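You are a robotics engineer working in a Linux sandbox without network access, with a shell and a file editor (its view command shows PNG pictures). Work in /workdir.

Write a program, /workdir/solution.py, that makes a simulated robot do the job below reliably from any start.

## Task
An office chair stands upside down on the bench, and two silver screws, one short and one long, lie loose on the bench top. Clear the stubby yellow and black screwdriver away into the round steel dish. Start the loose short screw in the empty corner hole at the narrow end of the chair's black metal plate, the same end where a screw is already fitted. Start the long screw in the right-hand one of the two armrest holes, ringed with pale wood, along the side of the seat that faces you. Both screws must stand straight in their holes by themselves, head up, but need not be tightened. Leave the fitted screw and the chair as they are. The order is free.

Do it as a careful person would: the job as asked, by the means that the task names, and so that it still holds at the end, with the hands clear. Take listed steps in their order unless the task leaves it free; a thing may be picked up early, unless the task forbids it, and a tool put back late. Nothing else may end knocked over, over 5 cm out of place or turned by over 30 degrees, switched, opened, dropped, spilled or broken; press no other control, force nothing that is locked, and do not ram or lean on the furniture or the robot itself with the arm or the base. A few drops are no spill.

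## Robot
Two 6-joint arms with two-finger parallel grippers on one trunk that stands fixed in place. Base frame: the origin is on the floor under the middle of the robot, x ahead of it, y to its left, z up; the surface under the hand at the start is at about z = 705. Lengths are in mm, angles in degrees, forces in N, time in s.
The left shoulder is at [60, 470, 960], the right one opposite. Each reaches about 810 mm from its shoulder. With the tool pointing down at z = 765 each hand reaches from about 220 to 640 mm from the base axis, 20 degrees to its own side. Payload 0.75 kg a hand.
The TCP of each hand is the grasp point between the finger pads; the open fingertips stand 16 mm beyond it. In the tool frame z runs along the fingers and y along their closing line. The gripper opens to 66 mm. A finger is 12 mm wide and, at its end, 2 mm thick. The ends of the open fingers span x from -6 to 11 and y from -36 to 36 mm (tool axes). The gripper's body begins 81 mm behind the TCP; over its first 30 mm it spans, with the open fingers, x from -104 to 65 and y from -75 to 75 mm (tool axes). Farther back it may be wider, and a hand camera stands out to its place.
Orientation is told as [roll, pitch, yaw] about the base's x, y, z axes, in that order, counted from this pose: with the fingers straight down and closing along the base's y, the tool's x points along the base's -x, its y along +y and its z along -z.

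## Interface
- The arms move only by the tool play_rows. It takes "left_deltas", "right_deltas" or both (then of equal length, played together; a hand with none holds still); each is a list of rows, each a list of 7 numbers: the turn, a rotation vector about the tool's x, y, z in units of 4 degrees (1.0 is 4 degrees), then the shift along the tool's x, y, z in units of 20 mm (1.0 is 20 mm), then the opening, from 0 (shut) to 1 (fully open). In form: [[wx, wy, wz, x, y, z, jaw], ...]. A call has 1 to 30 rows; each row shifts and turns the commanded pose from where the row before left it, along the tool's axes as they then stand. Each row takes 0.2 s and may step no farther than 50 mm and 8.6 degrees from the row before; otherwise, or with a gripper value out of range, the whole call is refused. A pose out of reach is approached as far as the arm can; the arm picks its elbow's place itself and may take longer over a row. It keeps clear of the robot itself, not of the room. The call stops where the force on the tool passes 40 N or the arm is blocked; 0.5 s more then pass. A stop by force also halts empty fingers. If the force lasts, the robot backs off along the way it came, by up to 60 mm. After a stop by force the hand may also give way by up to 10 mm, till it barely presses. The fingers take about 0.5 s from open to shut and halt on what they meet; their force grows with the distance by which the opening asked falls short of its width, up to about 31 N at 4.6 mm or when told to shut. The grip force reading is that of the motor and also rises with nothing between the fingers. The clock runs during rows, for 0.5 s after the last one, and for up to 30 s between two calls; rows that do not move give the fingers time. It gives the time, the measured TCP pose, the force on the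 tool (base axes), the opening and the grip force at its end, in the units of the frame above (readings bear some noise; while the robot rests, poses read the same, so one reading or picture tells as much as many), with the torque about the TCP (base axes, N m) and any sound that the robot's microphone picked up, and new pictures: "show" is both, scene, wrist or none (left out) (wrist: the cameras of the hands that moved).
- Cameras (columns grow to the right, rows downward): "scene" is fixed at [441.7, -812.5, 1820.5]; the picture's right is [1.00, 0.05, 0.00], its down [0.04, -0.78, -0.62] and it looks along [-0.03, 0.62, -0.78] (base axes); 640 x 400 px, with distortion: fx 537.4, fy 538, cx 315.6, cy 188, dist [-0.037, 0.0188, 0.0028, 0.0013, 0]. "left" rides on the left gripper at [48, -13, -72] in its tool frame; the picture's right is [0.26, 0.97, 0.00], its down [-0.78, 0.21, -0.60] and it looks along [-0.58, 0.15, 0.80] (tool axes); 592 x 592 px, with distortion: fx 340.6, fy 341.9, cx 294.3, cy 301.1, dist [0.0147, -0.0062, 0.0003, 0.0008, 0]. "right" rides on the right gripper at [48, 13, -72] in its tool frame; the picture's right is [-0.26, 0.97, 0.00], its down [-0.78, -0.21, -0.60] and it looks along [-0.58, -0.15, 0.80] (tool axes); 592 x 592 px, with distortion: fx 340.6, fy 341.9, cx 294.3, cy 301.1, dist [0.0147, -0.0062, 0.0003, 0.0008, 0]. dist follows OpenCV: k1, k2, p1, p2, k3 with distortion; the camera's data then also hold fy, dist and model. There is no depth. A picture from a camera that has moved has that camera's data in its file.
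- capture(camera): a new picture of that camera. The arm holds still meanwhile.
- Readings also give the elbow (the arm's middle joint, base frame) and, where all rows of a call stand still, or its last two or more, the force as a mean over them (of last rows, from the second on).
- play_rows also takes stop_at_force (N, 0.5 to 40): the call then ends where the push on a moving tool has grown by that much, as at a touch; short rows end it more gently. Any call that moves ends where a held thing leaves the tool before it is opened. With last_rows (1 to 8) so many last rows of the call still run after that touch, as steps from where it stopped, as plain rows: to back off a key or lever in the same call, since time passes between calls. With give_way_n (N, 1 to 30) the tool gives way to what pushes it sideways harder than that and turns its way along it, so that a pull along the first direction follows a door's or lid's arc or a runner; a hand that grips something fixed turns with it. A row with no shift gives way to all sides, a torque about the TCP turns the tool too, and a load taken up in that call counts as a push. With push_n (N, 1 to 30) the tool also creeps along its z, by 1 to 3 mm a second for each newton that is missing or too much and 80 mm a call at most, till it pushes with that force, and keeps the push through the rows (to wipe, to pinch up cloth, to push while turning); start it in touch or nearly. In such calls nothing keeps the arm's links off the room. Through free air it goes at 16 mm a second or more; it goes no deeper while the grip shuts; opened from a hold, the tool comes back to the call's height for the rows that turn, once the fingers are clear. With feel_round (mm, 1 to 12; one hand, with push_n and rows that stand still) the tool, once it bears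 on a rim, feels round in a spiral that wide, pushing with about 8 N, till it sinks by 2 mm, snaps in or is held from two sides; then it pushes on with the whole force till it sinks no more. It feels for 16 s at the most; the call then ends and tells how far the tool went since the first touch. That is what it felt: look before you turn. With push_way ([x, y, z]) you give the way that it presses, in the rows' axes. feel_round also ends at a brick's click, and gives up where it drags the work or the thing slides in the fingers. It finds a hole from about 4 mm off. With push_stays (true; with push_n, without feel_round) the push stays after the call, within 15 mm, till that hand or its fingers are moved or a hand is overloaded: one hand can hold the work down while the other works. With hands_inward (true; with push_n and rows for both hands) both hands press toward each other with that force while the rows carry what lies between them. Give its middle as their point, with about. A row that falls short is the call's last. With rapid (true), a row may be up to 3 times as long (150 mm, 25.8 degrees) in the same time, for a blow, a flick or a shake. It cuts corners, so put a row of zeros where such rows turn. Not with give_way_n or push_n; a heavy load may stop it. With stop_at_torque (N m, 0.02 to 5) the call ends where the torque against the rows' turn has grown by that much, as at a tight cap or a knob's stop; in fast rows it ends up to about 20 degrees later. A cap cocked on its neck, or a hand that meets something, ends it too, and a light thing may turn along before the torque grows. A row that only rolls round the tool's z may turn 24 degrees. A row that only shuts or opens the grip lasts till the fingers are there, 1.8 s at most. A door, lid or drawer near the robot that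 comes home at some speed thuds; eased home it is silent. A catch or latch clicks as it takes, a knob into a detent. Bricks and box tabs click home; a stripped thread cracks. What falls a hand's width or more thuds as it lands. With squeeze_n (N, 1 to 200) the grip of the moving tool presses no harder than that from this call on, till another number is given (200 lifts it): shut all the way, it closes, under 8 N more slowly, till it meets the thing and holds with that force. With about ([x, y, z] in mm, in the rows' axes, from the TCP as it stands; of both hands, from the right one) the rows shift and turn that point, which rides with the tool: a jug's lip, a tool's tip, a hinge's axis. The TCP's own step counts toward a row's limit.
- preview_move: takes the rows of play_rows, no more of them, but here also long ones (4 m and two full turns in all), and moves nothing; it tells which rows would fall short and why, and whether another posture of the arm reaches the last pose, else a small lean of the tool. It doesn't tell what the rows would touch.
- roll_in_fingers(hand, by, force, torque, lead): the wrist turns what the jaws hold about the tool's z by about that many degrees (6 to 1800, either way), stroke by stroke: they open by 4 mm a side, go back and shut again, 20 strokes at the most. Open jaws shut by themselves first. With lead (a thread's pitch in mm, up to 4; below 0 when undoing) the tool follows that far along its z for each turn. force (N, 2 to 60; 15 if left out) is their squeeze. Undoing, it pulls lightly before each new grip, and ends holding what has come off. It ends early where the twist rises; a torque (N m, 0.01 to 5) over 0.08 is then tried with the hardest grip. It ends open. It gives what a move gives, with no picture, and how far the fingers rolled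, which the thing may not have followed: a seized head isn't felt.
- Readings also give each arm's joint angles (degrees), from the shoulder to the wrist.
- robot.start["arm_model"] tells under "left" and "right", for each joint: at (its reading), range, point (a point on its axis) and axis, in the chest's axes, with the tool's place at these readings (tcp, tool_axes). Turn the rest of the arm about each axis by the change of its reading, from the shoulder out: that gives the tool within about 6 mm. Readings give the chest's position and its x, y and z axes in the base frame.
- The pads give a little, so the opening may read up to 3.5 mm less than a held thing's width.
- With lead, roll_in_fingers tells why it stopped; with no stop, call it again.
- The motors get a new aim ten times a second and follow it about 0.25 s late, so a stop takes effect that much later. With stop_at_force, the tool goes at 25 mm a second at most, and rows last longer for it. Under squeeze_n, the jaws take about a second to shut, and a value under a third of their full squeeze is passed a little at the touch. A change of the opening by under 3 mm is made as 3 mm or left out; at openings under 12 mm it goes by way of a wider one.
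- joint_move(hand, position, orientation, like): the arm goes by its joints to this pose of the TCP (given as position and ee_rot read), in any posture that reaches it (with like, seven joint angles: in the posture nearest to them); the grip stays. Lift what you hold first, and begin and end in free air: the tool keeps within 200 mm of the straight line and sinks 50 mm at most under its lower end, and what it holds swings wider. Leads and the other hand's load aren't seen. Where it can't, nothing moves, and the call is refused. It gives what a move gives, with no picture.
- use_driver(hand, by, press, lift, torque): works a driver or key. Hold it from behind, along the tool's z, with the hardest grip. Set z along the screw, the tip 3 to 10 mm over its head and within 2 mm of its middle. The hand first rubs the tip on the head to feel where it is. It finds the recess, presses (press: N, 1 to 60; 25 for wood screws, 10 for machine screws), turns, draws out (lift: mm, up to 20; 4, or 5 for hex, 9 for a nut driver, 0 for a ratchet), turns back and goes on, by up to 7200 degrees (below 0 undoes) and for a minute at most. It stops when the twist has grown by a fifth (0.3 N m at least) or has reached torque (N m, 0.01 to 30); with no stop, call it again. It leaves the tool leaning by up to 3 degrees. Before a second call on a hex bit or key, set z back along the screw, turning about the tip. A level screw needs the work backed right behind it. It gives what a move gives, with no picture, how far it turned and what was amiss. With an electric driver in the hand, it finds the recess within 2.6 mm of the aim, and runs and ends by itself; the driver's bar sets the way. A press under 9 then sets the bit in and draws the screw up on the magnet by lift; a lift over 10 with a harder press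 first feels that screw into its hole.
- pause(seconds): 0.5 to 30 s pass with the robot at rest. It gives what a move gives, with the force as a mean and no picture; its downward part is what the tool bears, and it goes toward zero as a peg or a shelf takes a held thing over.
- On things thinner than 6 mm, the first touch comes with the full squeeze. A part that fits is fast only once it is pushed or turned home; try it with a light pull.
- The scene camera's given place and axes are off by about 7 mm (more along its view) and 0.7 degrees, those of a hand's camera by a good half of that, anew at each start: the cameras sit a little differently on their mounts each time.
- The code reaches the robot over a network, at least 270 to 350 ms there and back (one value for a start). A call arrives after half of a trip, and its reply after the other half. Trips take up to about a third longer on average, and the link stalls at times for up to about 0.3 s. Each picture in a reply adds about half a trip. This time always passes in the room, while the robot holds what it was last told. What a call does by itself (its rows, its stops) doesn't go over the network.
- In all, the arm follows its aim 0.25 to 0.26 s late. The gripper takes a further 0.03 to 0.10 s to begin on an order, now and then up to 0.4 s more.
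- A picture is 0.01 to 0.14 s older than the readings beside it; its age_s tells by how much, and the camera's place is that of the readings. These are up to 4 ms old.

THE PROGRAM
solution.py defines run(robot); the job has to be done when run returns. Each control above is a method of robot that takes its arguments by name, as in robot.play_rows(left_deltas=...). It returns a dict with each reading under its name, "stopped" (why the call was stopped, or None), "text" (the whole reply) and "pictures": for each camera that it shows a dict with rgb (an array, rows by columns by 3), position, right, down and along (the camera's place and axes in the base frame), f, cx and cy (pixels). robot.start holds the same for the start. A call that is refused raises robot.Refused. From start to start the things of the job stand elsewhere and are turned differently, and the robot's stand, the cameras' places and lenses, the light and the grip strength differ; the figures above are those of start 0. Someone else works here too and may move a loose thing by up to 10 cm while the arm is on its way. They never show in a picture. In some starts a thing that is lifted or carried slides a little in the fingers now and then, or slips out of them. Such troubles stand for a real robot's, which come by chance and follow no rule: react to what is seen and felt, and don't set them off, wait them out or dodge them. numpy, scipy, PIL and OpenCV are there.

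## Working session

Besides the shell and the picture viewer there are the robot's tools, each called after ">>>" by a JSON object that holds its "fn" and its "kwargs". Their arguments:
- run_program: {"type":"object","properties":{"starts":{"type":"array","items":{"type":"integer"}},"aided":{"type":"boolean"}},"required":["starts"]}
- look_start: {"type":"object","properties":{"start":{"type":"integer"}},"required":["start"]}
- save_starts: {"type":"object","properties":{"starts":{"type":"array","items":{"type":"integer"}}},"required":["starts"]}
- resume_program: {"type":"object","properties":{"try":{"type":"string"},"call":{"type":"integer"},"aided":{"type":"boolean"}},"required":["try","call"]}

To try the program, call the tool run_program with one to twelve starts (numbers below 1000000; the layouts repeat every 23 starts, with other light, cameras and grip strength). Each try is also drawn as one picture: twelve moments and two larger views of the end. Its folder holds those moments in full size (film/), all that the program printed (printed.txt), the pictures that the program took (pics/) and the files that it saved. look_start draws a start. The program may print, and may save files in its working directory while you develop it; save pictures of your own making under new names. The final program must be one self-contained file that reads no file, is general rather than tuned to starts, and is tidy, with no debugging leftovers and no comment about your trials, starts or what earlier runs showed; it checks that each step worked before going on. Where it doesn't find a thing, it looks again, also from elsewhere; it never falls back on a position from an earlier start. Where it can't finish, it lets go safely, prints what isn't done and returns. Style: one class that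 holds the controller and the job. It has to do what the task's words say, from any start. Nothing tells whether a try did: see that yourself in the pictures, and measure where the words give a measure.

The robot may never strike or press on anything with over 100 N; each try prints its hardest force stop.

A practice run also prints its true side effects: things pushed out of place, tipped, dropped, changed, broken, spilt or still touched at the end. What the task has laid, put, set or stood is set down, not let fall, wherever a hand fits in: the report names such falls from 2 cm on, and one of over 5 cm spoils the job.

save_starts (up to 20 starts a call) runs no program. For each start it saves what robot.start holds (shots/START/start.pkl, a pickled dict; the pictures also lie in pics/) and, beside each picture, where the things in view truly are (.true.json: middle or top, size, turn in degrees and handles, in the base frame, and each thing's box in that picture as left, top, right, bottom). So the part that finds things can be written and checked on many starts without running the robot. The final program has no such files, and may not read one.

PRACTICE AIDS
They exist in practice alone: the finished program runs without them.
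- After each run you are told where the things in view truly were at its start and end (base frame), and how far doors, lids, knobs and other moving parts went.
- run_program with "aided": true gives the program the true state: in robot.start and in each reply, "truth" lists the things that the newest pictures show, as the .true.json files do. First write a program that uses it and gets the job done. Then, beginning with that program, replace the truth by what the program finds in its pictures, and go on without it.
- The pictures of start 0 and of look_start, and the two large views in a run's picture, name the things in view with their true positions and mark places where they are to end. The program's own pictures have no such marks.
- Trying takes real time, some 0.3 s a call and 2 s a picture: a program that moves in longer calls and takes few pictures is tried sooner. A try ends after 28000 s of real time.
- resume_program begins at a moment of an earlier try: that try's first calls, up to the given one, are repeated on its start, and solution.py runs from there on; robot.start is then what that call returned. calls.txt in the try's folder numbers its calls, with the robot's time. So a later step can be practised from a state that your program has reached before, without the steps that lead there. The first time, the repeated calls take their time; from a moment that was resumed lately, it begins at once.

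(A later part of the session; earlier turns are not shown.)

```bash
cd /workdir; cat parts/30_plan.py parts/40_cam.py
```

```text
    # ------------------------------------------------------------------ keeping clear

    def balls(self, hand, joints):
        """Middles and radii of balls that cover the arm, for one or many sets of joint angles."""
        arm, q = self.arms[hand], np.asarray(joints).T
        elbow, wrist, place, axes = self.chain(hand, joints)
        corner = arm.shoulder + (about_z(arm.sign * q[0]) @ about_y(q[1]))[..., 2] * 285
        middles = [arm.shoulder + (corner - arm.shoulder) * part for part in (.45, .6, .75, .88, 1)]
        middles += [elbow + (wrist - elbow) * part for part in np.linspace(0, 1, 8)]
        middles += [place + axes @ ball[:3] for ball in HAND_BALLS]
        return np.stack(middles, axis=-2), np.r_[[28] * 3, 36, 42, 50, 36, [28] * 3, [38] * 3, HAND_BALLS[:, 3]]

    def fit(self, hand, joints):
        """Whether postures lie within the joints' ranges, with the elbow and the wrist not stretched out."""
        low, high = self.arms[hand].limits
        return ((joints > low + 4) & (joints < high - 4)).all(-1) & (np.abs(joints[..., 2] - 103) < 60) & (joints[..., 4] > 12)

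    def clearance(self, hand, joints, headroom=0.):
        """The least distance from the arm to the room and to the robot, whose other arm is parked.

        The bench and the seat count as higher by the headroom, for what lies on them and what the hand holds.
        """
        points, radii = self.balls(hand, joints)
        x, z = points[..., 0], points[..., 2]
        others, other_radii = self.balls(OTHER[hand], self.parked(OTHER[hand]))
        gaps = [z - self.bench - headroom, np.hypot(np.maximum(x - SLAB_FRONT, 0), np.maximum(z - SLAB_TOP, 0)) - 5,
                length(points[..., :2]) - 45, (length(points[..., None, :] - others) - other_radii).min(-1) - 10,
                self.chair_distance(points, headroom)]
        gaps += [np.hypot(np.maximum(length(points[..., :2] - top[:2]) - radius, 0), np.maximum(z - top[2], 0))
                 for top, radius in self.obstacles.values()]
        return np.where(self.fit(hand, joints), (np.min(gaps, axis=0) - radii).min(-1), -100)

    def chair_distance(self, points, headroom=0.):
        """The distance to the chair; as long as it hasn't been found, to wherever it could be."""
        if self.chair is None:
            x, z = points[..., 0], points[..., 2] - self.bench
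            return np.minimum(np.maximum(290 - x, 375 - z), np.minimum(430 - x, z - 130))
        local = (points - self.chair.place) @ self.chair.axes
        beside = length(np.maximum(np.abs(local[..., :2] - SEAT_MIDDLE) - SEAT_HALF_SIDE + 60, 0)) - 60
        above = local[..., 2] - headroom
        seat = np.where(beside < 0, above, np.hypot(beside, np.maximum(above, 0)))
        starts, runs = self.chair.rods[:, :3], self.chair.rods[:, 3:6] - self.chair.rods[:, :3]
        offsets = local[..., None, :] - starts
        parts = np.clip((offsets * runs).sum(-1) / (runs * runs).sum(-1), 0, 1)
        radii = self.chair.rods[:, 6] + self.chair.berth * (np.arange(len(runs)) >= len(CHAIR_RODS))
        return np.minimum(seat, (length(offsets - parts[..., None] * runs) - radii).min(-1))

    def way_is_free(self, hand, start, goal, margin):
        count = int(np.abs((goal - start) * [3, 3, 2.5, 1.2, 1.2, .8]).max() / 5) + 2
        return self.clearance(hand, np.linspace(start, goal, count)[1:], HEADROOM).min() >= margin

    def route(self, hand, goal, margin):
        """Postures that lead to the goal by free straight moves of the joints, or None."""
        start = self.joints(hand)
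        margin = min(margin, self.clearance(hand, np.array([start, goal]), HEADROOM).min() - 1)
        if self.way_is_free(hand, start, goal, margin):
            return [goal]
        between = start + (goal - start) * self.random.random((2000, 6))
        between[::2, 1:3] += (self.parked(hand)[1:3] - between[::2, 1:3]) * self.random.random((1000, 1))
        stops = self.random.normal(between, self.random.uniform(.1, 1.2, (2000, 1)) * [20, 25, 25, 40, 30, 40])
        stops = stops[self.clearance(hand, stops, HEADROOM) > margin + 3]
        from_start, to_goal = [], []
        for stop in stops[np.argsort(self.effort(stops - start) + self.effort(stops - goal))][:400]:
            leaves, arrives = self.way_is_free(hand, start, stop, margin), self.way_is_free(hand, stop, goal, margin)
            if leaves and arrives:
                return [stop, goal]
            from_start += [stop] * bool(leaves)
            to_goal += [stop] * bool(arrives)
        for first, second in sorted(product(from_start[:30], to_goal[:30]), key=lambda two: self.effort(two[0] - two[1])):
            if self.way_is_free(hand, first, second, margin):
                return [first, second, goal]
        return None

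    @staticmethod
    def effort(change):
        return length(change * [2, 2, 2, 1, 1, .6])

    def travel(self, hand, goal):
        """Parks the other arm and moves this one to a posture; tells whether it arrived."""
        return self.park(OTHER[hand]) and self.go_round(hand, goal)

    def go_round(self, hand, goal):
        """Moves to a posture round all that is in the way."""
        stops = self.route(hand, goal, 20) or self.route(hand, goal, 10)
        if stops is None:
            return False
        path = [self.joints(hand)]
        for stop in stops:
            count = int(np.abs((stop - path[-1]) / [3, 3, 4, 6, 6, 7]).max()) + 2
            path += list(np.linspace(path[-1], stop, count)[1:]) + [stop]
        return self.follow(hand, path[1:])

    def drawn_back(self, hand, wrist, azimuth, tilt, roll=0.):
        """The posture with the wrist at a place on its own side; azimuth and roll count toward the other arm."""
        arm = self.arms[hand]
        axes = leaning(arm.sign * azimuth, tilt, arm.sign * roll)
        return self.joints_for(hand, np.multiply(wrist, [1, -arm.sign, 1]) + axes[:, 2] * arm.hand, axes)

    def parked(self, hand):
        return self.drawn_back(hand, (110, 300, 1230), 75, 0)

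    def is_parked(self, hand):
        return np.abs(self.joints(hand) - self.parked(hand)).max() < 5

    def park(self, hand):
        return self.is_parked(hand) or self.go_round(hand, self.parked(hand))

    def rate(self, hand, places, axes, rise):
        """How awkward poses are to which the hand comes down by the rise: infinitely, if out of reach or too near something."""
        work, entry = self.joints_for(hand, places, axes), self.joints_for(hand, places + rise * UP, axes)
        fit = self.fit(hand, work) & self.fit(hand, entry) & (np.abs(work - entry).max(-1) < 70)
        room = np.zeros(len(work))
        if fit.any():
            room[fit] = np.minimum(self.clearance(hand, work[fit]) + 8, self.clearance(hand, entry[fit], HEADROOM))
        cost = np.maximum(65 - work[:, 2], 0) / 8 + np.maximum(30 - work[:, 4], 0) / 8 + np.maximum(30 - room, 0) / 6
        return np.where(room > 13, cost, np.inf)

    def choose(self, hand, places, axes, cost, rise=RISE):
        """The best of many poses that the hand can get to, with the posture from which it comes down; None if there is none."""
        best = Record(cost=np.inf)
        for some in np.array_split(np.argsort(cost), len(cost) // 600 + 1):
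            if cost[some].min(initial=np.inf) >= best.cost:
                break
            total = cost[some] + self.rate(hand, places[some], axes[some], rise)
            if total.min() < best.cost:
                index = some[total.argmin()]
                best = Record(hand=hand, place=places[index], axes=axes[index], cost=total.min(),
                              entry=self.joints_for(hand, places[index] + rise * UP, axes[index]))
        return best if np.isfinite(best.cost) else None

    # ------------------------------------------------------------------ pictures and self-calibration

    def photograph(self, hand):
        self.play(hand, [self.still_row(hand)], show='wrist')
        return self.view_from(hand, self.reply['pictures'][hand])

    def view_from(self, hand, picture):
        lens = np.array([[picture['f'], 0, picture['cx']], [0, picture['fy'], picture['cy']], [0, 0, 1]])
        return Record(hand=hand, joints=self.arms[hand].joints, width=self.width(hand), rgb=picture['rgb'],
                      shade=np.log(cv2.GaussianBlur(np.float32(picture['rgb'][..., 0]), (0, 0), .6) + 25),
                      lens=lens, distortion=np.array(picture['dist'], float))

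    def camera(self, hand, joints, errors=None):
        """The place and axes of a hand's camera at these joint readings."""
        arm = self.arms[hand]
        errors = arm.errors if errors is None else errors
        place, axes = self.chain(hand, joints + errors[:6])[2:]
        return place + axes @ (arm.camera_place + errors[6:9]), axes @ rotation(errors[9:]) @ arm.camera_axes

    def pixels(self, view, points):
        """Where points of the room lie in a picture; far outside it if they are behind the camera."""
        place, axes = self.camera(view.hand, view.joints)
        local = (points - place) @ axes
        x, y = np.moveaxis(np.clip(local[..., :2] / np.maximum(local[..., 2:], 1e-3), -5, 5), -1, 0)
        k1, k2, p1, p2 = view.distortion[:4]
        square = np.minimum(x * x + y * y, 2)
        gain = 1 + k1 * square + k2 * square ** 2
        bent = np.stack([x * gain + 2 * p1 * x * y + p2 * (square + 2 * x * x),
                         y * gain + 2 * p2 * x * y + p1 * (square + 2 * y * y)], axis=-1)
        return bent * np.diag(view.lens)[:2] + view.lens[:2, 2]

    def free_sight(self, view, margin):
        """A mask of the pixels that the hand's own fingers don't hide."""
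        mask = np.ones(view.rgb.shape[:2], np.uint8)
        place, axes = self.chain(view.hand, view.joints + self.arms[view.hand].errors[:6])[2:]
        for side in (-1, 1):
            corners = (FINGER + [0, view.width / 2, 0]) * [1, side, 1]
            outline = cv2.convexHull(self.pixels(view, place + corners @ axes.T).astype(np.int32))
            cv2.fillPoly(mask, [outline], 0)
            cv2.polylines(mask, [outline], True, 0, 2 * margin + 1)
        return mask

    def from_above(self, view, middle, reach, grain):
        """A picture redrawn as a map of the level square round a point, and a mask of what it really shows."""
        points = self.grid(middle, reach, grain)
        spots = self.pixels(view, points).astype(np.float32)
        seen = cv2.remap(self.free_sight(view, 5), spots, None, cv2.INTER_NEAREST)
        return cv2.remap(view.rgb, spots, None, cv2.INTER_LINEAR, borderMode=cv2.BORDER_REPLICATE).astype(np.float32), seen > 0

    def mosaic(self, views, middle, reach, grain):
        """The points of a level square, and their colour as most pictures show it, with 1 for a middling grey."""
        points = self.grid(middle, reach, grain)
        layers = []
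        for view in views:
            picture, seen = self.from_above(view, middle, reach, grain)
            seen &= unit(self.camera(view.hand, view.joints)[0] - points)[..., 2] > .3
            grey = np.percentile(view.rgb[self.free_sight(view, 5) > 0], 30, axis=0) + 5
            layers.append(np.where(seen[..., None], (picture + 5) / np.float32(grey), np.inf))
        layers = np.sort(layers, axis=0)
        count = np.isfinite(layers).sum(0, keepdims=True)
        halves = [np.take_along_axis(layers, np.maximum(index, 0), 0)[0] for index in ((count - 1) // 2, count // 2)]
        return points, np.where(count[0] > 0, np.mean(halves, axis=0), 1)

    @staticmethod
    def grid(middle, reach, grain):
        steps = np.arange(-round(reach / grain), round(reach / grain) + 1) * grain
        return middle + np.stack(np.broadcast_arrays(steps[:, None], steps, 0), axis=-1)

    def remember(self, view):
        """Adds a picture to those that calibrate the arms, with the spots that it shares with earlier ones."""
        grey = cv2.GaussianBlur(cv2.cvtColor(view.rgb, cv2.COLOR_RGB2GRAY), (0, 0), .8)
        spots, looks = self.sift.detectAndCompute(cv2.createCLAHE(3, (4, 4)).apply(grey), self.free_sight(view, 25))
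        if len(spots) < 20:
            return view
        flat = cv2.undistortPoints(np.array([[spot.pt] for spot in spots]), view.lens, view.distortion)[:, 0]
        view.rays = np.c_[flat, np.ones(len(flat))]
        view.looks = np.sqrt(looks / looks.sum(1, keepdims=True))
        for index, earlier in enumerate(self.views):
            likeness = view.looks @ earlier.looks.T
            here, there = np.arange(len(likeness)), likeness.argmax(1)
            second, best = np.partition(likeness, -2)[:, -2:].T
            good = (likeness.argmax(0)[there] == here) & (1 - best < .64 * (1 - second))
            good &= length(view.rays - earlier.rays[there]) > .01
            if good.sum() >= 12:
                one, two = view.rays[good], earlier.rays[there[good]]
                agree = cv2.findEssentialMat(one[:, :2], two[:, :2], np.eye(3), cv2.RANSAC, .999, .004)[1]
                if agree is not None and agree.sum() >= 10:
                    kept = self.random.permutation(np.flatnonzero(agree))[:60]
                    self.matches += [(len(self.views), index, *one[k], *two[k]) for k in kept]
        self.views.append(view)
        return view

    def match_rays(self, errors):
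        """Origins and directions of the two rays of every shared spot, for these errors of both arms."""
        places, axes = np.zeros((len(self.views), 3)), np.zeros((len(self.views), 3, 3))
        for hand, arm_errors in zip(HANDS, errors.reshape(2, 12)):
            own = [index for index, view in enumerate(self.views) if view.hand == hand]
            places[own], axes[own] = self.camera(hand, np.array([self.views[k].joints for k in own]), arm_errors)
        table = self.match_table
        return [(places[index], unit(np.einsum('nij,nj->ni', axes[index], rays)))
                for index, rays in ((table[:, 0].astype(int), table[:, 2:5]), (table[:, 1].astype(int), table[:, 5:]))]

    def calibrate(self):
        """Finds the errors of the joint readings and camera mounts that make the rays to each shared spot meet."""
        self.match_table = np.array(self.matches)
        expected = np.tile([.7, .7, .7, 1.5, 2.5, 1.5, 5, 5, 5, .4, .4, .4], 2)

        def misses(errors, tolerance):
            (place, one), (other_place, two) = self.match_rays(errors)
            base = unit(other_place - place)
            normal = np.cross(base, one)
            miss = 340 * (normal * two).sum(1) / np.hypot(length(normal), length(np.cross(base, two)) + 1e-3)
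            return np.r_[np.sign(miss) * np.sqrt(np.log1p((miss / tolerance) ** 2)), errors / expected]

        errors = np.concatenate([arm.errors for arm in self.arms.values()])
        for tolerance in (1,) if errors.any() else (20, 4, 1):
            errors = least_squares(misses, errors, x_scale=expected, args=(tolerance,), ftol=1e-5, max_nfev=25).x
        for arm, arm_errors in zip(self.arms.values(), errors.reshape(2, 12)):
            arm.errors = arm_errors
```

```bash
cd /workdir; cat parts/50_find.py
```

```text
    # ------------------------------------------------------------------ finding things

    @staticmethod
    def lay_pattern(points, cues, turns):
        """Where and how turned a pattern scores highest; a cue is a map, spots of the pattern and their weights."""
        grain = points[1, 0, 0] - points[0, 0, 0]
        best = Record(score=-np.inf)
        for turn in turns:
            score = sum(weight * np.roll(cue, -np.round(about_z(turn)[:2, :2] @ spot[:2] / grain).astype(int), (0, 1))
                        for cue, spots, weights in cues for spot, weight in zip(spots, weights))
            if score.max() > best.score:
                best = Record(score=score.max(), heading=turn, axes=about_z(turn), place=points[peak(score)])
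        return best

    def find_chair(self):
        """Lays the pattern of pale armrest holes, black parts and grey cloth on a map of the seat's level."""
        points, colour = self.mosaic(self.views, np.array([620, 0, self.bench + SEAT_THICKNESS]), 600, 3.)
        pale, shade = np.log(colour.min(2)), disc_mean(np.log(colour.mean(2)), 3)
        wood = np.clip(disc_mean(pale, 3) - np.maximum(disc_mean(pale, 13, 8), -.3), 0, .6)
        chair = self.lay_pattern(points, [(wood, ARMREST_HOLES, [1.5, 2, .7, .4]),
                                          (np.clip(-shade, -.3, .5), BLACK_SPOTS, [.5] * 6),
                                          (.2 - np.clip(np.abs(shade - .1), .2, .8), CLOTH_SPOTS, [.7] * 5)], range(-70, 71))
        chair.rods = np.vstack([CHAIR_RODS] + [self.leg(turn) for turn in range(0, 360, 12)])
        chair.berth = LEG_BERTH
        return chair if chair.score > 2 else None

    @staticmethod
    def leg(turn):
        return np.c_[LEG_RODS[:, :3] @ about_z(turn).T, LEG_RODS[:, 3:6] @ about_z(turn).T, LEG_RODS[:, 6]]

    def find_legs(self):
        """Turns the five legs until they lie on the dark bars that the pictures show above the seat."""
        turns = np.arange(360)
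        axis = LEG_RODS[0, :3] + np.linspace(.4, .95, 12)[:, None] * (LEG_RODS[0, 3:6] - LEG_RODS[0, :3])
        points = self.chair.place + axis @ (self.chair.axes @ about_z(turns)).swapaxes(1, 2)
        total, count = np.zeros(360), np.zeros(360)
        for view in self.views:
            sight = points - self.camera(view.hand, view.joints)[0]
            across = 34 * unit(np.cross(sight, points[:, -1:] - points[:, :1]))
            spots = self.pixels(view, np.array([points, points + across, points - across]))
            seen = (sample(np.pad(self.free_sight(view, 8)[1:-1, 1:-1], 1), spots) > 0).all(0)
            on, above, below = sample(view.shade, spots)
            total += (seen * np.clip(np.minimum(above, below) - on, -.3, 1)).sum(1)
            count += seen.sum(1)
        scores = total.reshape(5, 72).sum(0) / (count.reshape(5, 72).sum(0) + 20)
        scores = ndimage.gaussian_filter1d(scores, 2, mode='wrap')
        return scores.argmax(), scores.max()

    def find_dish(self, views):
        """The dish: the round edges of its bright rim and floor, each looked for at its own height."""
        distances = self.grid(np.zeros(3), DISH_RADIUS + 10, 2.)[..., :2]
        outward, distances = unit(distances + 1e-6), length(distances)
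        scores = []
        for height, edges in (DISH_HEIGHT, ((DISH_RADIUS - 7, 1), (DISH_RADIUS - 1, -1))), (DISH_FLOOR, ((FLOOR_RADIUS, -1),)):
            points, colour = self.mosaic(views, np.array([380, 0, self.bench + height]), 480, 2.)
            slopes = np.stack(np.gradient(np.log(colour.mean(2))), axis=-1)
            slopes *= (ndimage.minimum_filter((colour != 1).any(2), 3) / (length(slopes) + .06))[..., None]
            ring = sum(sign * np.exp(-((distances - radius) / 3) ** 2) for radius, sign in edges)
            scores.append(sum(cv2.filter2D(slopes[..., k], -1, ring * outward[..., k]) for k in (0, 1)) / np.abs(ring).sum())
        score = np.sqrt(np.prod(np.maximum(scores, 0), axis=0)) * (self.chair_distance(points) > DISH_RADIUS / 2)
        return [Record(name='dish', place=points[peak(score)] - DISH_FLOOR * UP, score=score.max())] * int(score.max() > .15)

    def find_driver(self, views, near, reach):
        """The stubby screwdriver on a level top: a yellow belly between black collars and yellow rings, then bright steel."""
        points, colour = self.mosaic(views, near + 1.3 * HANDLE_RADIUS * UP, reach + 70, 1.5)
        red, green, blue = np.moveaxis(np.log(np.float32(colour)), 2, 0)
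        yellow = np.clip(5 * (np.minimum(red, green) - blue - np.abs(red - green) / 2 - .3), 0, 1)
        yellow[~self.lies_at(points, near[2], 20)] = 0
        steel = np.clip(disc_mean(blue, 2) - disc_mean(blue, 8, 5), 0, .5) * (disc_mean(yellow, 25) > .01)
        belly = [(-5, -7), (-5, 7), (4, -7), (4, 7), (12, -4), (12, 4)]
        rings = [(-27.5, -8), (-27.5, 0), (-27.5, 8), (30, -4), (30, 4)]
        plain = [(-19, -8), (-19, 0), (-19, 8), (0, -23), (0, 23), (20, -18), (20, 18), (42, 0), (42, -14), (42, 14), (-42, 0)]
        driver = self.lay_pattern(points, [(np.minimum(disc_mean(yellow, 3.5), .5), belly, [1] * 6),
                                           (np.minimum(disc_mean(yellow, 2), .15), rings, [2] * 5),
                                           (disc_mean(yellow, 1.5), plain, [-1] * 11),
                                           (steel, [(38, 0), (47, 0)], [.7, .7])], range(0, 360, 4))
        driver.place = np.r_[driver.place[:2], near[2]]
        return [Record(name='screwdriver', place=driver.place, heading=driver.heading, score=driver.score,
                       grip=driver.place + HANDLE_RADIUS * UP, bank=24., opening=54., width=31.)] * int(driver.score > 3)

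    def find_bare_bench(self, near):
        """Points of the bench with room round them: it looks there as it does round a point that is known to be on it."""
        points, colour = self.mosaic(self.views, np.array([400, 0, self.bench]), 480, 6.)
        shade = cv2.GaussianBlur(np.log(colour), (0, 0), 1)
        shade -= np.median(shade[length(points - near) < 70], axis=0)
        plain = (np.abs(shade.mean(2)) < .4) & (np.ptp(shade, axis=2) < .15) & (colour != 1).any(2)
        plain &= (self.chair_distance(points) > 0) & (points[..., 0] > SLAB_FRONT + 40)
        return points[ndimage.distance_transform_edt(plain, 6.) > 45]

    def climb(self, score, start, spread, rounds=7, count=500):
        """The numbers near a first guess that score highest, found by narrowing down on the best of random ones."""
        mean, scatter = np.array(start, float), np.diag(np.square(spread))
        for _ in range(rounds):
            guesses = self.random.multivariate_normal(mean, scatter, count)
            best = guesses[np.argsort(-score(guesses))[:count // 16]]
            mean, scatter = best.mean(0), np.cov(best.T) + scatter / 12
        return mean

    def outline_match(self, view, tips, axes, parts, blur):
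        """How clearly a picture shows the outline of screws with these tips and axes.

        The parts are runs of outline points, each told by its distance from the tip, radius and angle round the
        axis. A point counts by the step in brightness across it, looked for at least blur mm to either side.
        """
        sight = tips + 12 * axes - self.camera(view.hand, view.joints)[0]
        step = max(blur, 1.2 * length(sight).mean() / view.lens[0, 0])
        sight = unit(sight)
        across = unit(np.cross(axes, sight))
        upward = np.cross(sight, across)
        backward = np.cross(across, axes) * np.sign((axes * sight).sum(-1, keepdims=True))
        tips, axes, across, upward, backward = (v[:, None, None] for v in (tips, axes, across, upward, backward))
        along, radius, angle = np.moveaxis(parts[..., None], -2, 0)
        cosine, sine = np.cos(np.radians(angle)), np.sin(np.radians(angle))
        edge = tips + along * axes + radius * (cosine * across + sine * backward)
        spots, outer = self.pixels(view, np.array([edge, edge + step * (cosine * across - sine * upward)]))
        inside, outside, beyond = (sample(view.shade, spots + (outer - spots) * k) for k in (-1, 1, 2.5))
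        steps = np.maximum(inside - outside, .7 * (outside - inside)) - .7 * np.abs(outside - beyond)
        return np.exp(np.log(np.clip(steps.mean(-1), -.02, .7) + .06).mean(-1)) - .06

    @staticmethod
    def outline(size, shank, tip=True, head=True):
        """The parts of a screw's outline that can be seen: a stretch of the shank, and perhaps the two ends."""
        run = np.linspace(0, 1, 7)
        low, high = shank
        parts = [(low + (high - low) * (half + run) / 2, SHANK_RADIUS, side) for half in (0, 1) for side in (0, 180)]
        if tip:
            parts += [(0, SHANK_RADIUS - .4, first + 50 * run) for first in (40, 90)]
        if head:
            parts += [(size - 3, HEAD_RADIUS - .2, side + 90 * (run - .5)) for side in (0, 180)]
            parts += [(size - 1.3, HEAD_RADIUS - 1.2, -50 - 80 * run)]
        return np.array([np.stack(np.broadcast_arrays(*part, run)[:3], axis=-1) for part in parts])

    @staticmethod
    def lying(guesses, size):
        """Tips and axes of screws that lie on a level top, given the point under their middle and their heading."""
        slope = (HEAD_RADIUS - SHANK_RADIUS) / (size - 3)
        axes = unit(slope * UP - heading(guesses[..., 3]))
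        return guesses[..., :3] + (SHANK_RADIUS + slope * size / 2) * UP - axes * size / 2, axes

    def lying_screw(self, name, place, direction, score=0.):
        size = SCREW_LENGTHS[name]
        tip, axis = self.lying(np.r_[place, direction], size)
        return Record(name=name, place=place, heading=direction, score=score, tip=tip, axis=axis,
                      grip=tip + axis * (size - HEAD_HEIGHT / 2), bank=12., opening=30., width=11.3)

    def fit_lying_screw(self, name, views, near, spread=2.5, directions=(-180, 180)):
        """How a screw best fits the pictures round a point of a level top, with its heading within a range."""
        size = SCREW_LENGTHS[name]
        parts, beyond = self.outline(size, (1.5, size - 7)), self.outline(size, (-8, -1.5), tip=False, head=False)

        def score(guesses, blur, parts=parts):
            return np.mean([self.outline_match(view, *self.lying(guesses, size), parts, blur) for view in views], axis=0)

        rise = 1.5 if len(views) > 1 else .001
        rough = np.column_stack([near + self.random.normal(0, [spread, spread, rise], (3000, 3)), self.random.uniform(*directions, 3000)])
        first = rough[score(rough, 1.5).argmax()]
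        fits = [self.climb(lambda guesses: score(guesses, 1.), first + [0, 0, 0, turn], [2, 2, rise, 8], 4, 300) for turn in (0, 180)]
        fits = np.array([self.climb(lambda guesses: score(guesses, 0), fit, [.6, .6, rise / 2, 2], 4, 200) for fit in fits])
        scores = score(fits, 0) - score(fits, 0, beyond) / 2
        return self.lying_screw(name, fits[scores.argmax(), :3], fits[scores.argmax(), 3], scores.max())

    def fit_upright_screw(self, name, view, tip, axis, sunk=0.):
        """A screw that is held or stands in a hole, shifted and tilted across the line of sight till it fits a picture."""
        size = SCREW_LENGTHS[name]
        parts = self.outline(size, (sunk + 1.5, size - 7), tip=not sunk)
        middle = tip + axis * size / 2
        across = unit(np.cross(axis, middle - self.camera(view.hand, view.joints)[0]))

        def moved(guesses):
            axes = unit(axis + np.tan(np.radians(guesses[..., 2:])) * across)
            return middle + guesses[..., :2] @ [across, axis] - axes * size / 2, axes

        rough = self.climb(lambda guesses: self.outline_match(view, *moved(guesses), parts, .8), np.zeros(3), [2, 2.5, 8], 4, 1000)
        fit = self.climb(lambda guesses: self.outline_match(view, *moved(guesses), parts, 0), rough, [.5, .7, 2], 5, 300)
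        return Record(tip=moved(fit)[0], axis=moved(fit)[1], across=across, aside=fit[0], raised=fit[1], lean=fit[2],
                      score=self.outline_match(view, *moved(fit[None]), parts, 0)[0])

    def find_tip(self, view, tip, axis):
        """Where a held screw really ends, and how clearly: the patch of its shape that is most unlike the picture on both sides."""
        sight = unit(tip - self.camera(view.hand, view.joints)[0])
        across = unit(np.cross(axis, sight))
        along, aside = np.arange(-60, 100)[:, None] / 10, np.arange(-60, 61) / 10
        spots = self.pixels(view, tip + along[..., None] * axis + aside[:, None] * across)
        strip = np.log(cv2.remap(np.float32(view.rgb), np.float32(spots), None, cv2.INTER_LINEAR) + 25)
        sides = [strip[:, np.abs(aside - 4.8 * side) < .6].mean(1, keepdims=True) * (.5 + side * aside[:, None] / 9.6) for side in (-1, 1)]
        unlike = np.abs(strip - sum(sides)).mean(-1)
        unlike /= unlike + .4 * unlike[90:, 35:-35].mean() + .01
        bulge = abs(sight @ axis) / length(np.cross(sight, axis)) * np.sqrt(np.maximum((SHANK_RADIUS - .5) ** 2 - aside ** 2, 0))
        inside = ((np.abs(aside) < SHANK_RADIUS) & (along > -bulge))[30:120, 15:-15]
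        weights = np.exp(-(ndimage.distance_transform_edt(inside) + ndimage.distance_transform_edt(~inside)) ** 2 / 150)
        weights /= np.where(inside, weights[inside].sum(), -weights[~inside].sum())
        score = cv2.matchTemplate(np.float32(unlike), np.float32(weights), cv2.TM_CCORR)
        row, column = peak(score)
        return tip + along[30 + row] * axis + aside[45 + column] * across, score.max()

    def sees(self, view, point, room=10.):
        spots = self.pixels(view, point + room * np.array([[1, 0, 0], [-1, 0, 0], [0, 1, 0], [0, -1, 0], [0, 0, 0]]))
        return sample(np.pad(self.free_sight(view, 3)[1:-1, 1:-1], 1), spots).all()

    def find_screws(self, views, near, reach):
        """The screws that lie on a level top."""
        points, colour = self.mosaic(views, near + 4 * UP, reach + 35, 1.5)
        shade = np.log(colour.mean(2))
        detail = np.abs(cv2.GaussianBlur(shade, (0, 0), .7) - cv2.GaussianBlur(shade, (0, 0), 3))
        glint = disc_mean(detail, 9) / (disc_mean(detail, 22, 14) + .015)
        glint[~self.lies_at(points, near[2], 8) | (points[..., 0] < SLAB_FRONT + 10) | (length(points - near) > 1.4 * reach)] = 0
        glint[length(points - self.last_seen['dish']) < DISH_RADIUS + 15] = 0
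        screws = []
        for _ in range(2 + int(reach // 80)):
            if glint.max() <= 0:
                break
            spot = points[peak(glint)]
            glint[length(points - spot) < 25] = 0
            close = sorted((view for view in views if self.sees(view, spot)),
                           key=lambda view: length(self.camera(view.hand, view.joints)[0] - spot))[:4]
            if close:
                fits = [self.fit_lying_screw(name, close, spot - 4 * UP) for name in SCREW_LENGTHS]
                screws.append(max(fits, key=lambda fit: fit.score))
        return [screw for screw in screws if screw.score > .12]

    def level_under(self, points, margin=0.):
        """The level of the seat or of the bench, whichever lies under these points; the seat counts as wider by the margin."""
        return self.bench + SEAT_THICKNESS * (self.chair_distance(points * [1, 1, 0] + (self.bench + 10) * UP) < margin)

    def lies_at(self, points, level, margin):
        return np.abs(self.level_under(points, margin) - level) < SEAT_THICKNESS / 2

    def find(self, name, views, near, reach):
        """What looks like the named thing in these pictures, on the bench or the seat round a point, the clearest first."""
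        if name == 'dish':
            return self.find_dish(views)
        finder = self.find_driver if name == 'screwdriver' else self.find_screws
        for level in sorted((self.bench, self.bench + SEAT_THICKNESS), key=lambda level: abs(level - near[2])):
            found = [thing for thing in finder(views, np.r_[near[:2], level], reach) if thing.name == name]
            if found:
                return sorted(found, key=lambda thing: -thing.score)
        return []

    def hole_regions(self, name, spots, drift):
        """What is seen round a hole's mouth, as masks: first all that is looked at, then the dark wall, then the rest.

        The drift is how far the line of sight moves along the level for every mm that it sinks.
        """
        if name == 'long screw':
            bore = length(spots) < BORE_RADIUS
            floor = bore & (length(spots + BORE_DEPTH * drift) < BORE_RADIUS)
            return length(spots) < NUT_RADIUS + 2.5, bore & ~floor, floor, length(spots) < NUT_RADIUS
        under = spots + PLATE_THICKNESS * drift
        top, bottom = (length(np.maximum(np.abs(u @ self.chair.axes[:2, :2]) - [0, SLOT_STRETCH], 0)) - SLOT_RADIUS for u in (spots, under))
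        inside = (top < 0) & (bottom < 0)
        return (top < 3, (top < -.4) & ~inside, np.abs(top) < .4, inside, inside & (length(under) < NUT_RADIUS),
                inside & (length(under) < BORE_RADIUS))

    def find_hole(self, name, view, near, reach, grain=.2):
        """The line of sight to a screw's hole, or None: where the hole's regions best account for the picture's shades."""
        eye = self.camera(view.hand, view.joints)[0]
        spots = self.grid(np.zeros(3), 11, grain)[..., :2]
        window, *regions = self.hole_regions(name, spots, (near - eye)[:2] / (eye - near)[2])
        blur = np.exp(-.8 * length(spots @ (self.pixels(view, near + np.eye(3)[:2]) - self.pixels(view, near))) ** 2)
        layers = [np.ones(window.shape), spots[..., 0], spots[..., 1]]
        layers += [cv2.filter2D(np.float64(region), -1, blur / blur.sum()) for region in regions if region.sum() > 20]
        basis, mixing = np.linalg.qr(np.array(layers)[:, window].T)
        kernels = np.zeros((len(layers), *window.shape))
        kernels[:, window] = basis.T
        picture, seen = self.from_above(view, near, reach + 11, grain)
        picture = np.log(np.float64(picture) + 25)
        shares = np.array([cv2.filter2D(picture, -1, kernel) for kernel in kernels])
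        total = cv2.filter2D((picture ** 2).sum(-1), -1, np.float64(window)) - (shares[:3] ** 2).sum((0, -1))
        score = (shares[3:] ** 2).sum((0, -1)) / (total + .005 * window.sum())
        wall = np.tensordot(np.linalg.pinv(mixing)[3], shares.sum(-1), 1)
        points = self.grid(near, reach + 11, grain)
        score *= (wall < 0) & (length(points - near) < reach) & ndimage.minimum_filter(seen, int(14 / grain))
        return Record(eye=eye, way=unit(points[peak(score)] - eye), place=points[peak(score)], score=score.max()) if score.max() > .3 else None

    @staticmethod
    def crossing(sights):
        """The point nearest to some lines of sight, and by how much the worst of them misses it."""
        across = np.array([np.eye(3) - np.outer(sight.way, sight.way) for sight in sights])
        eyes = np.array([sight.eye for sight in sights])
        point = np.linalg.lstsq(across.sum(0), np.einsum('nij,nj->i', across, eyes))[0]
        return point, length(np.einsum('nij,nj->ni', across, point - eyes)).max()
```

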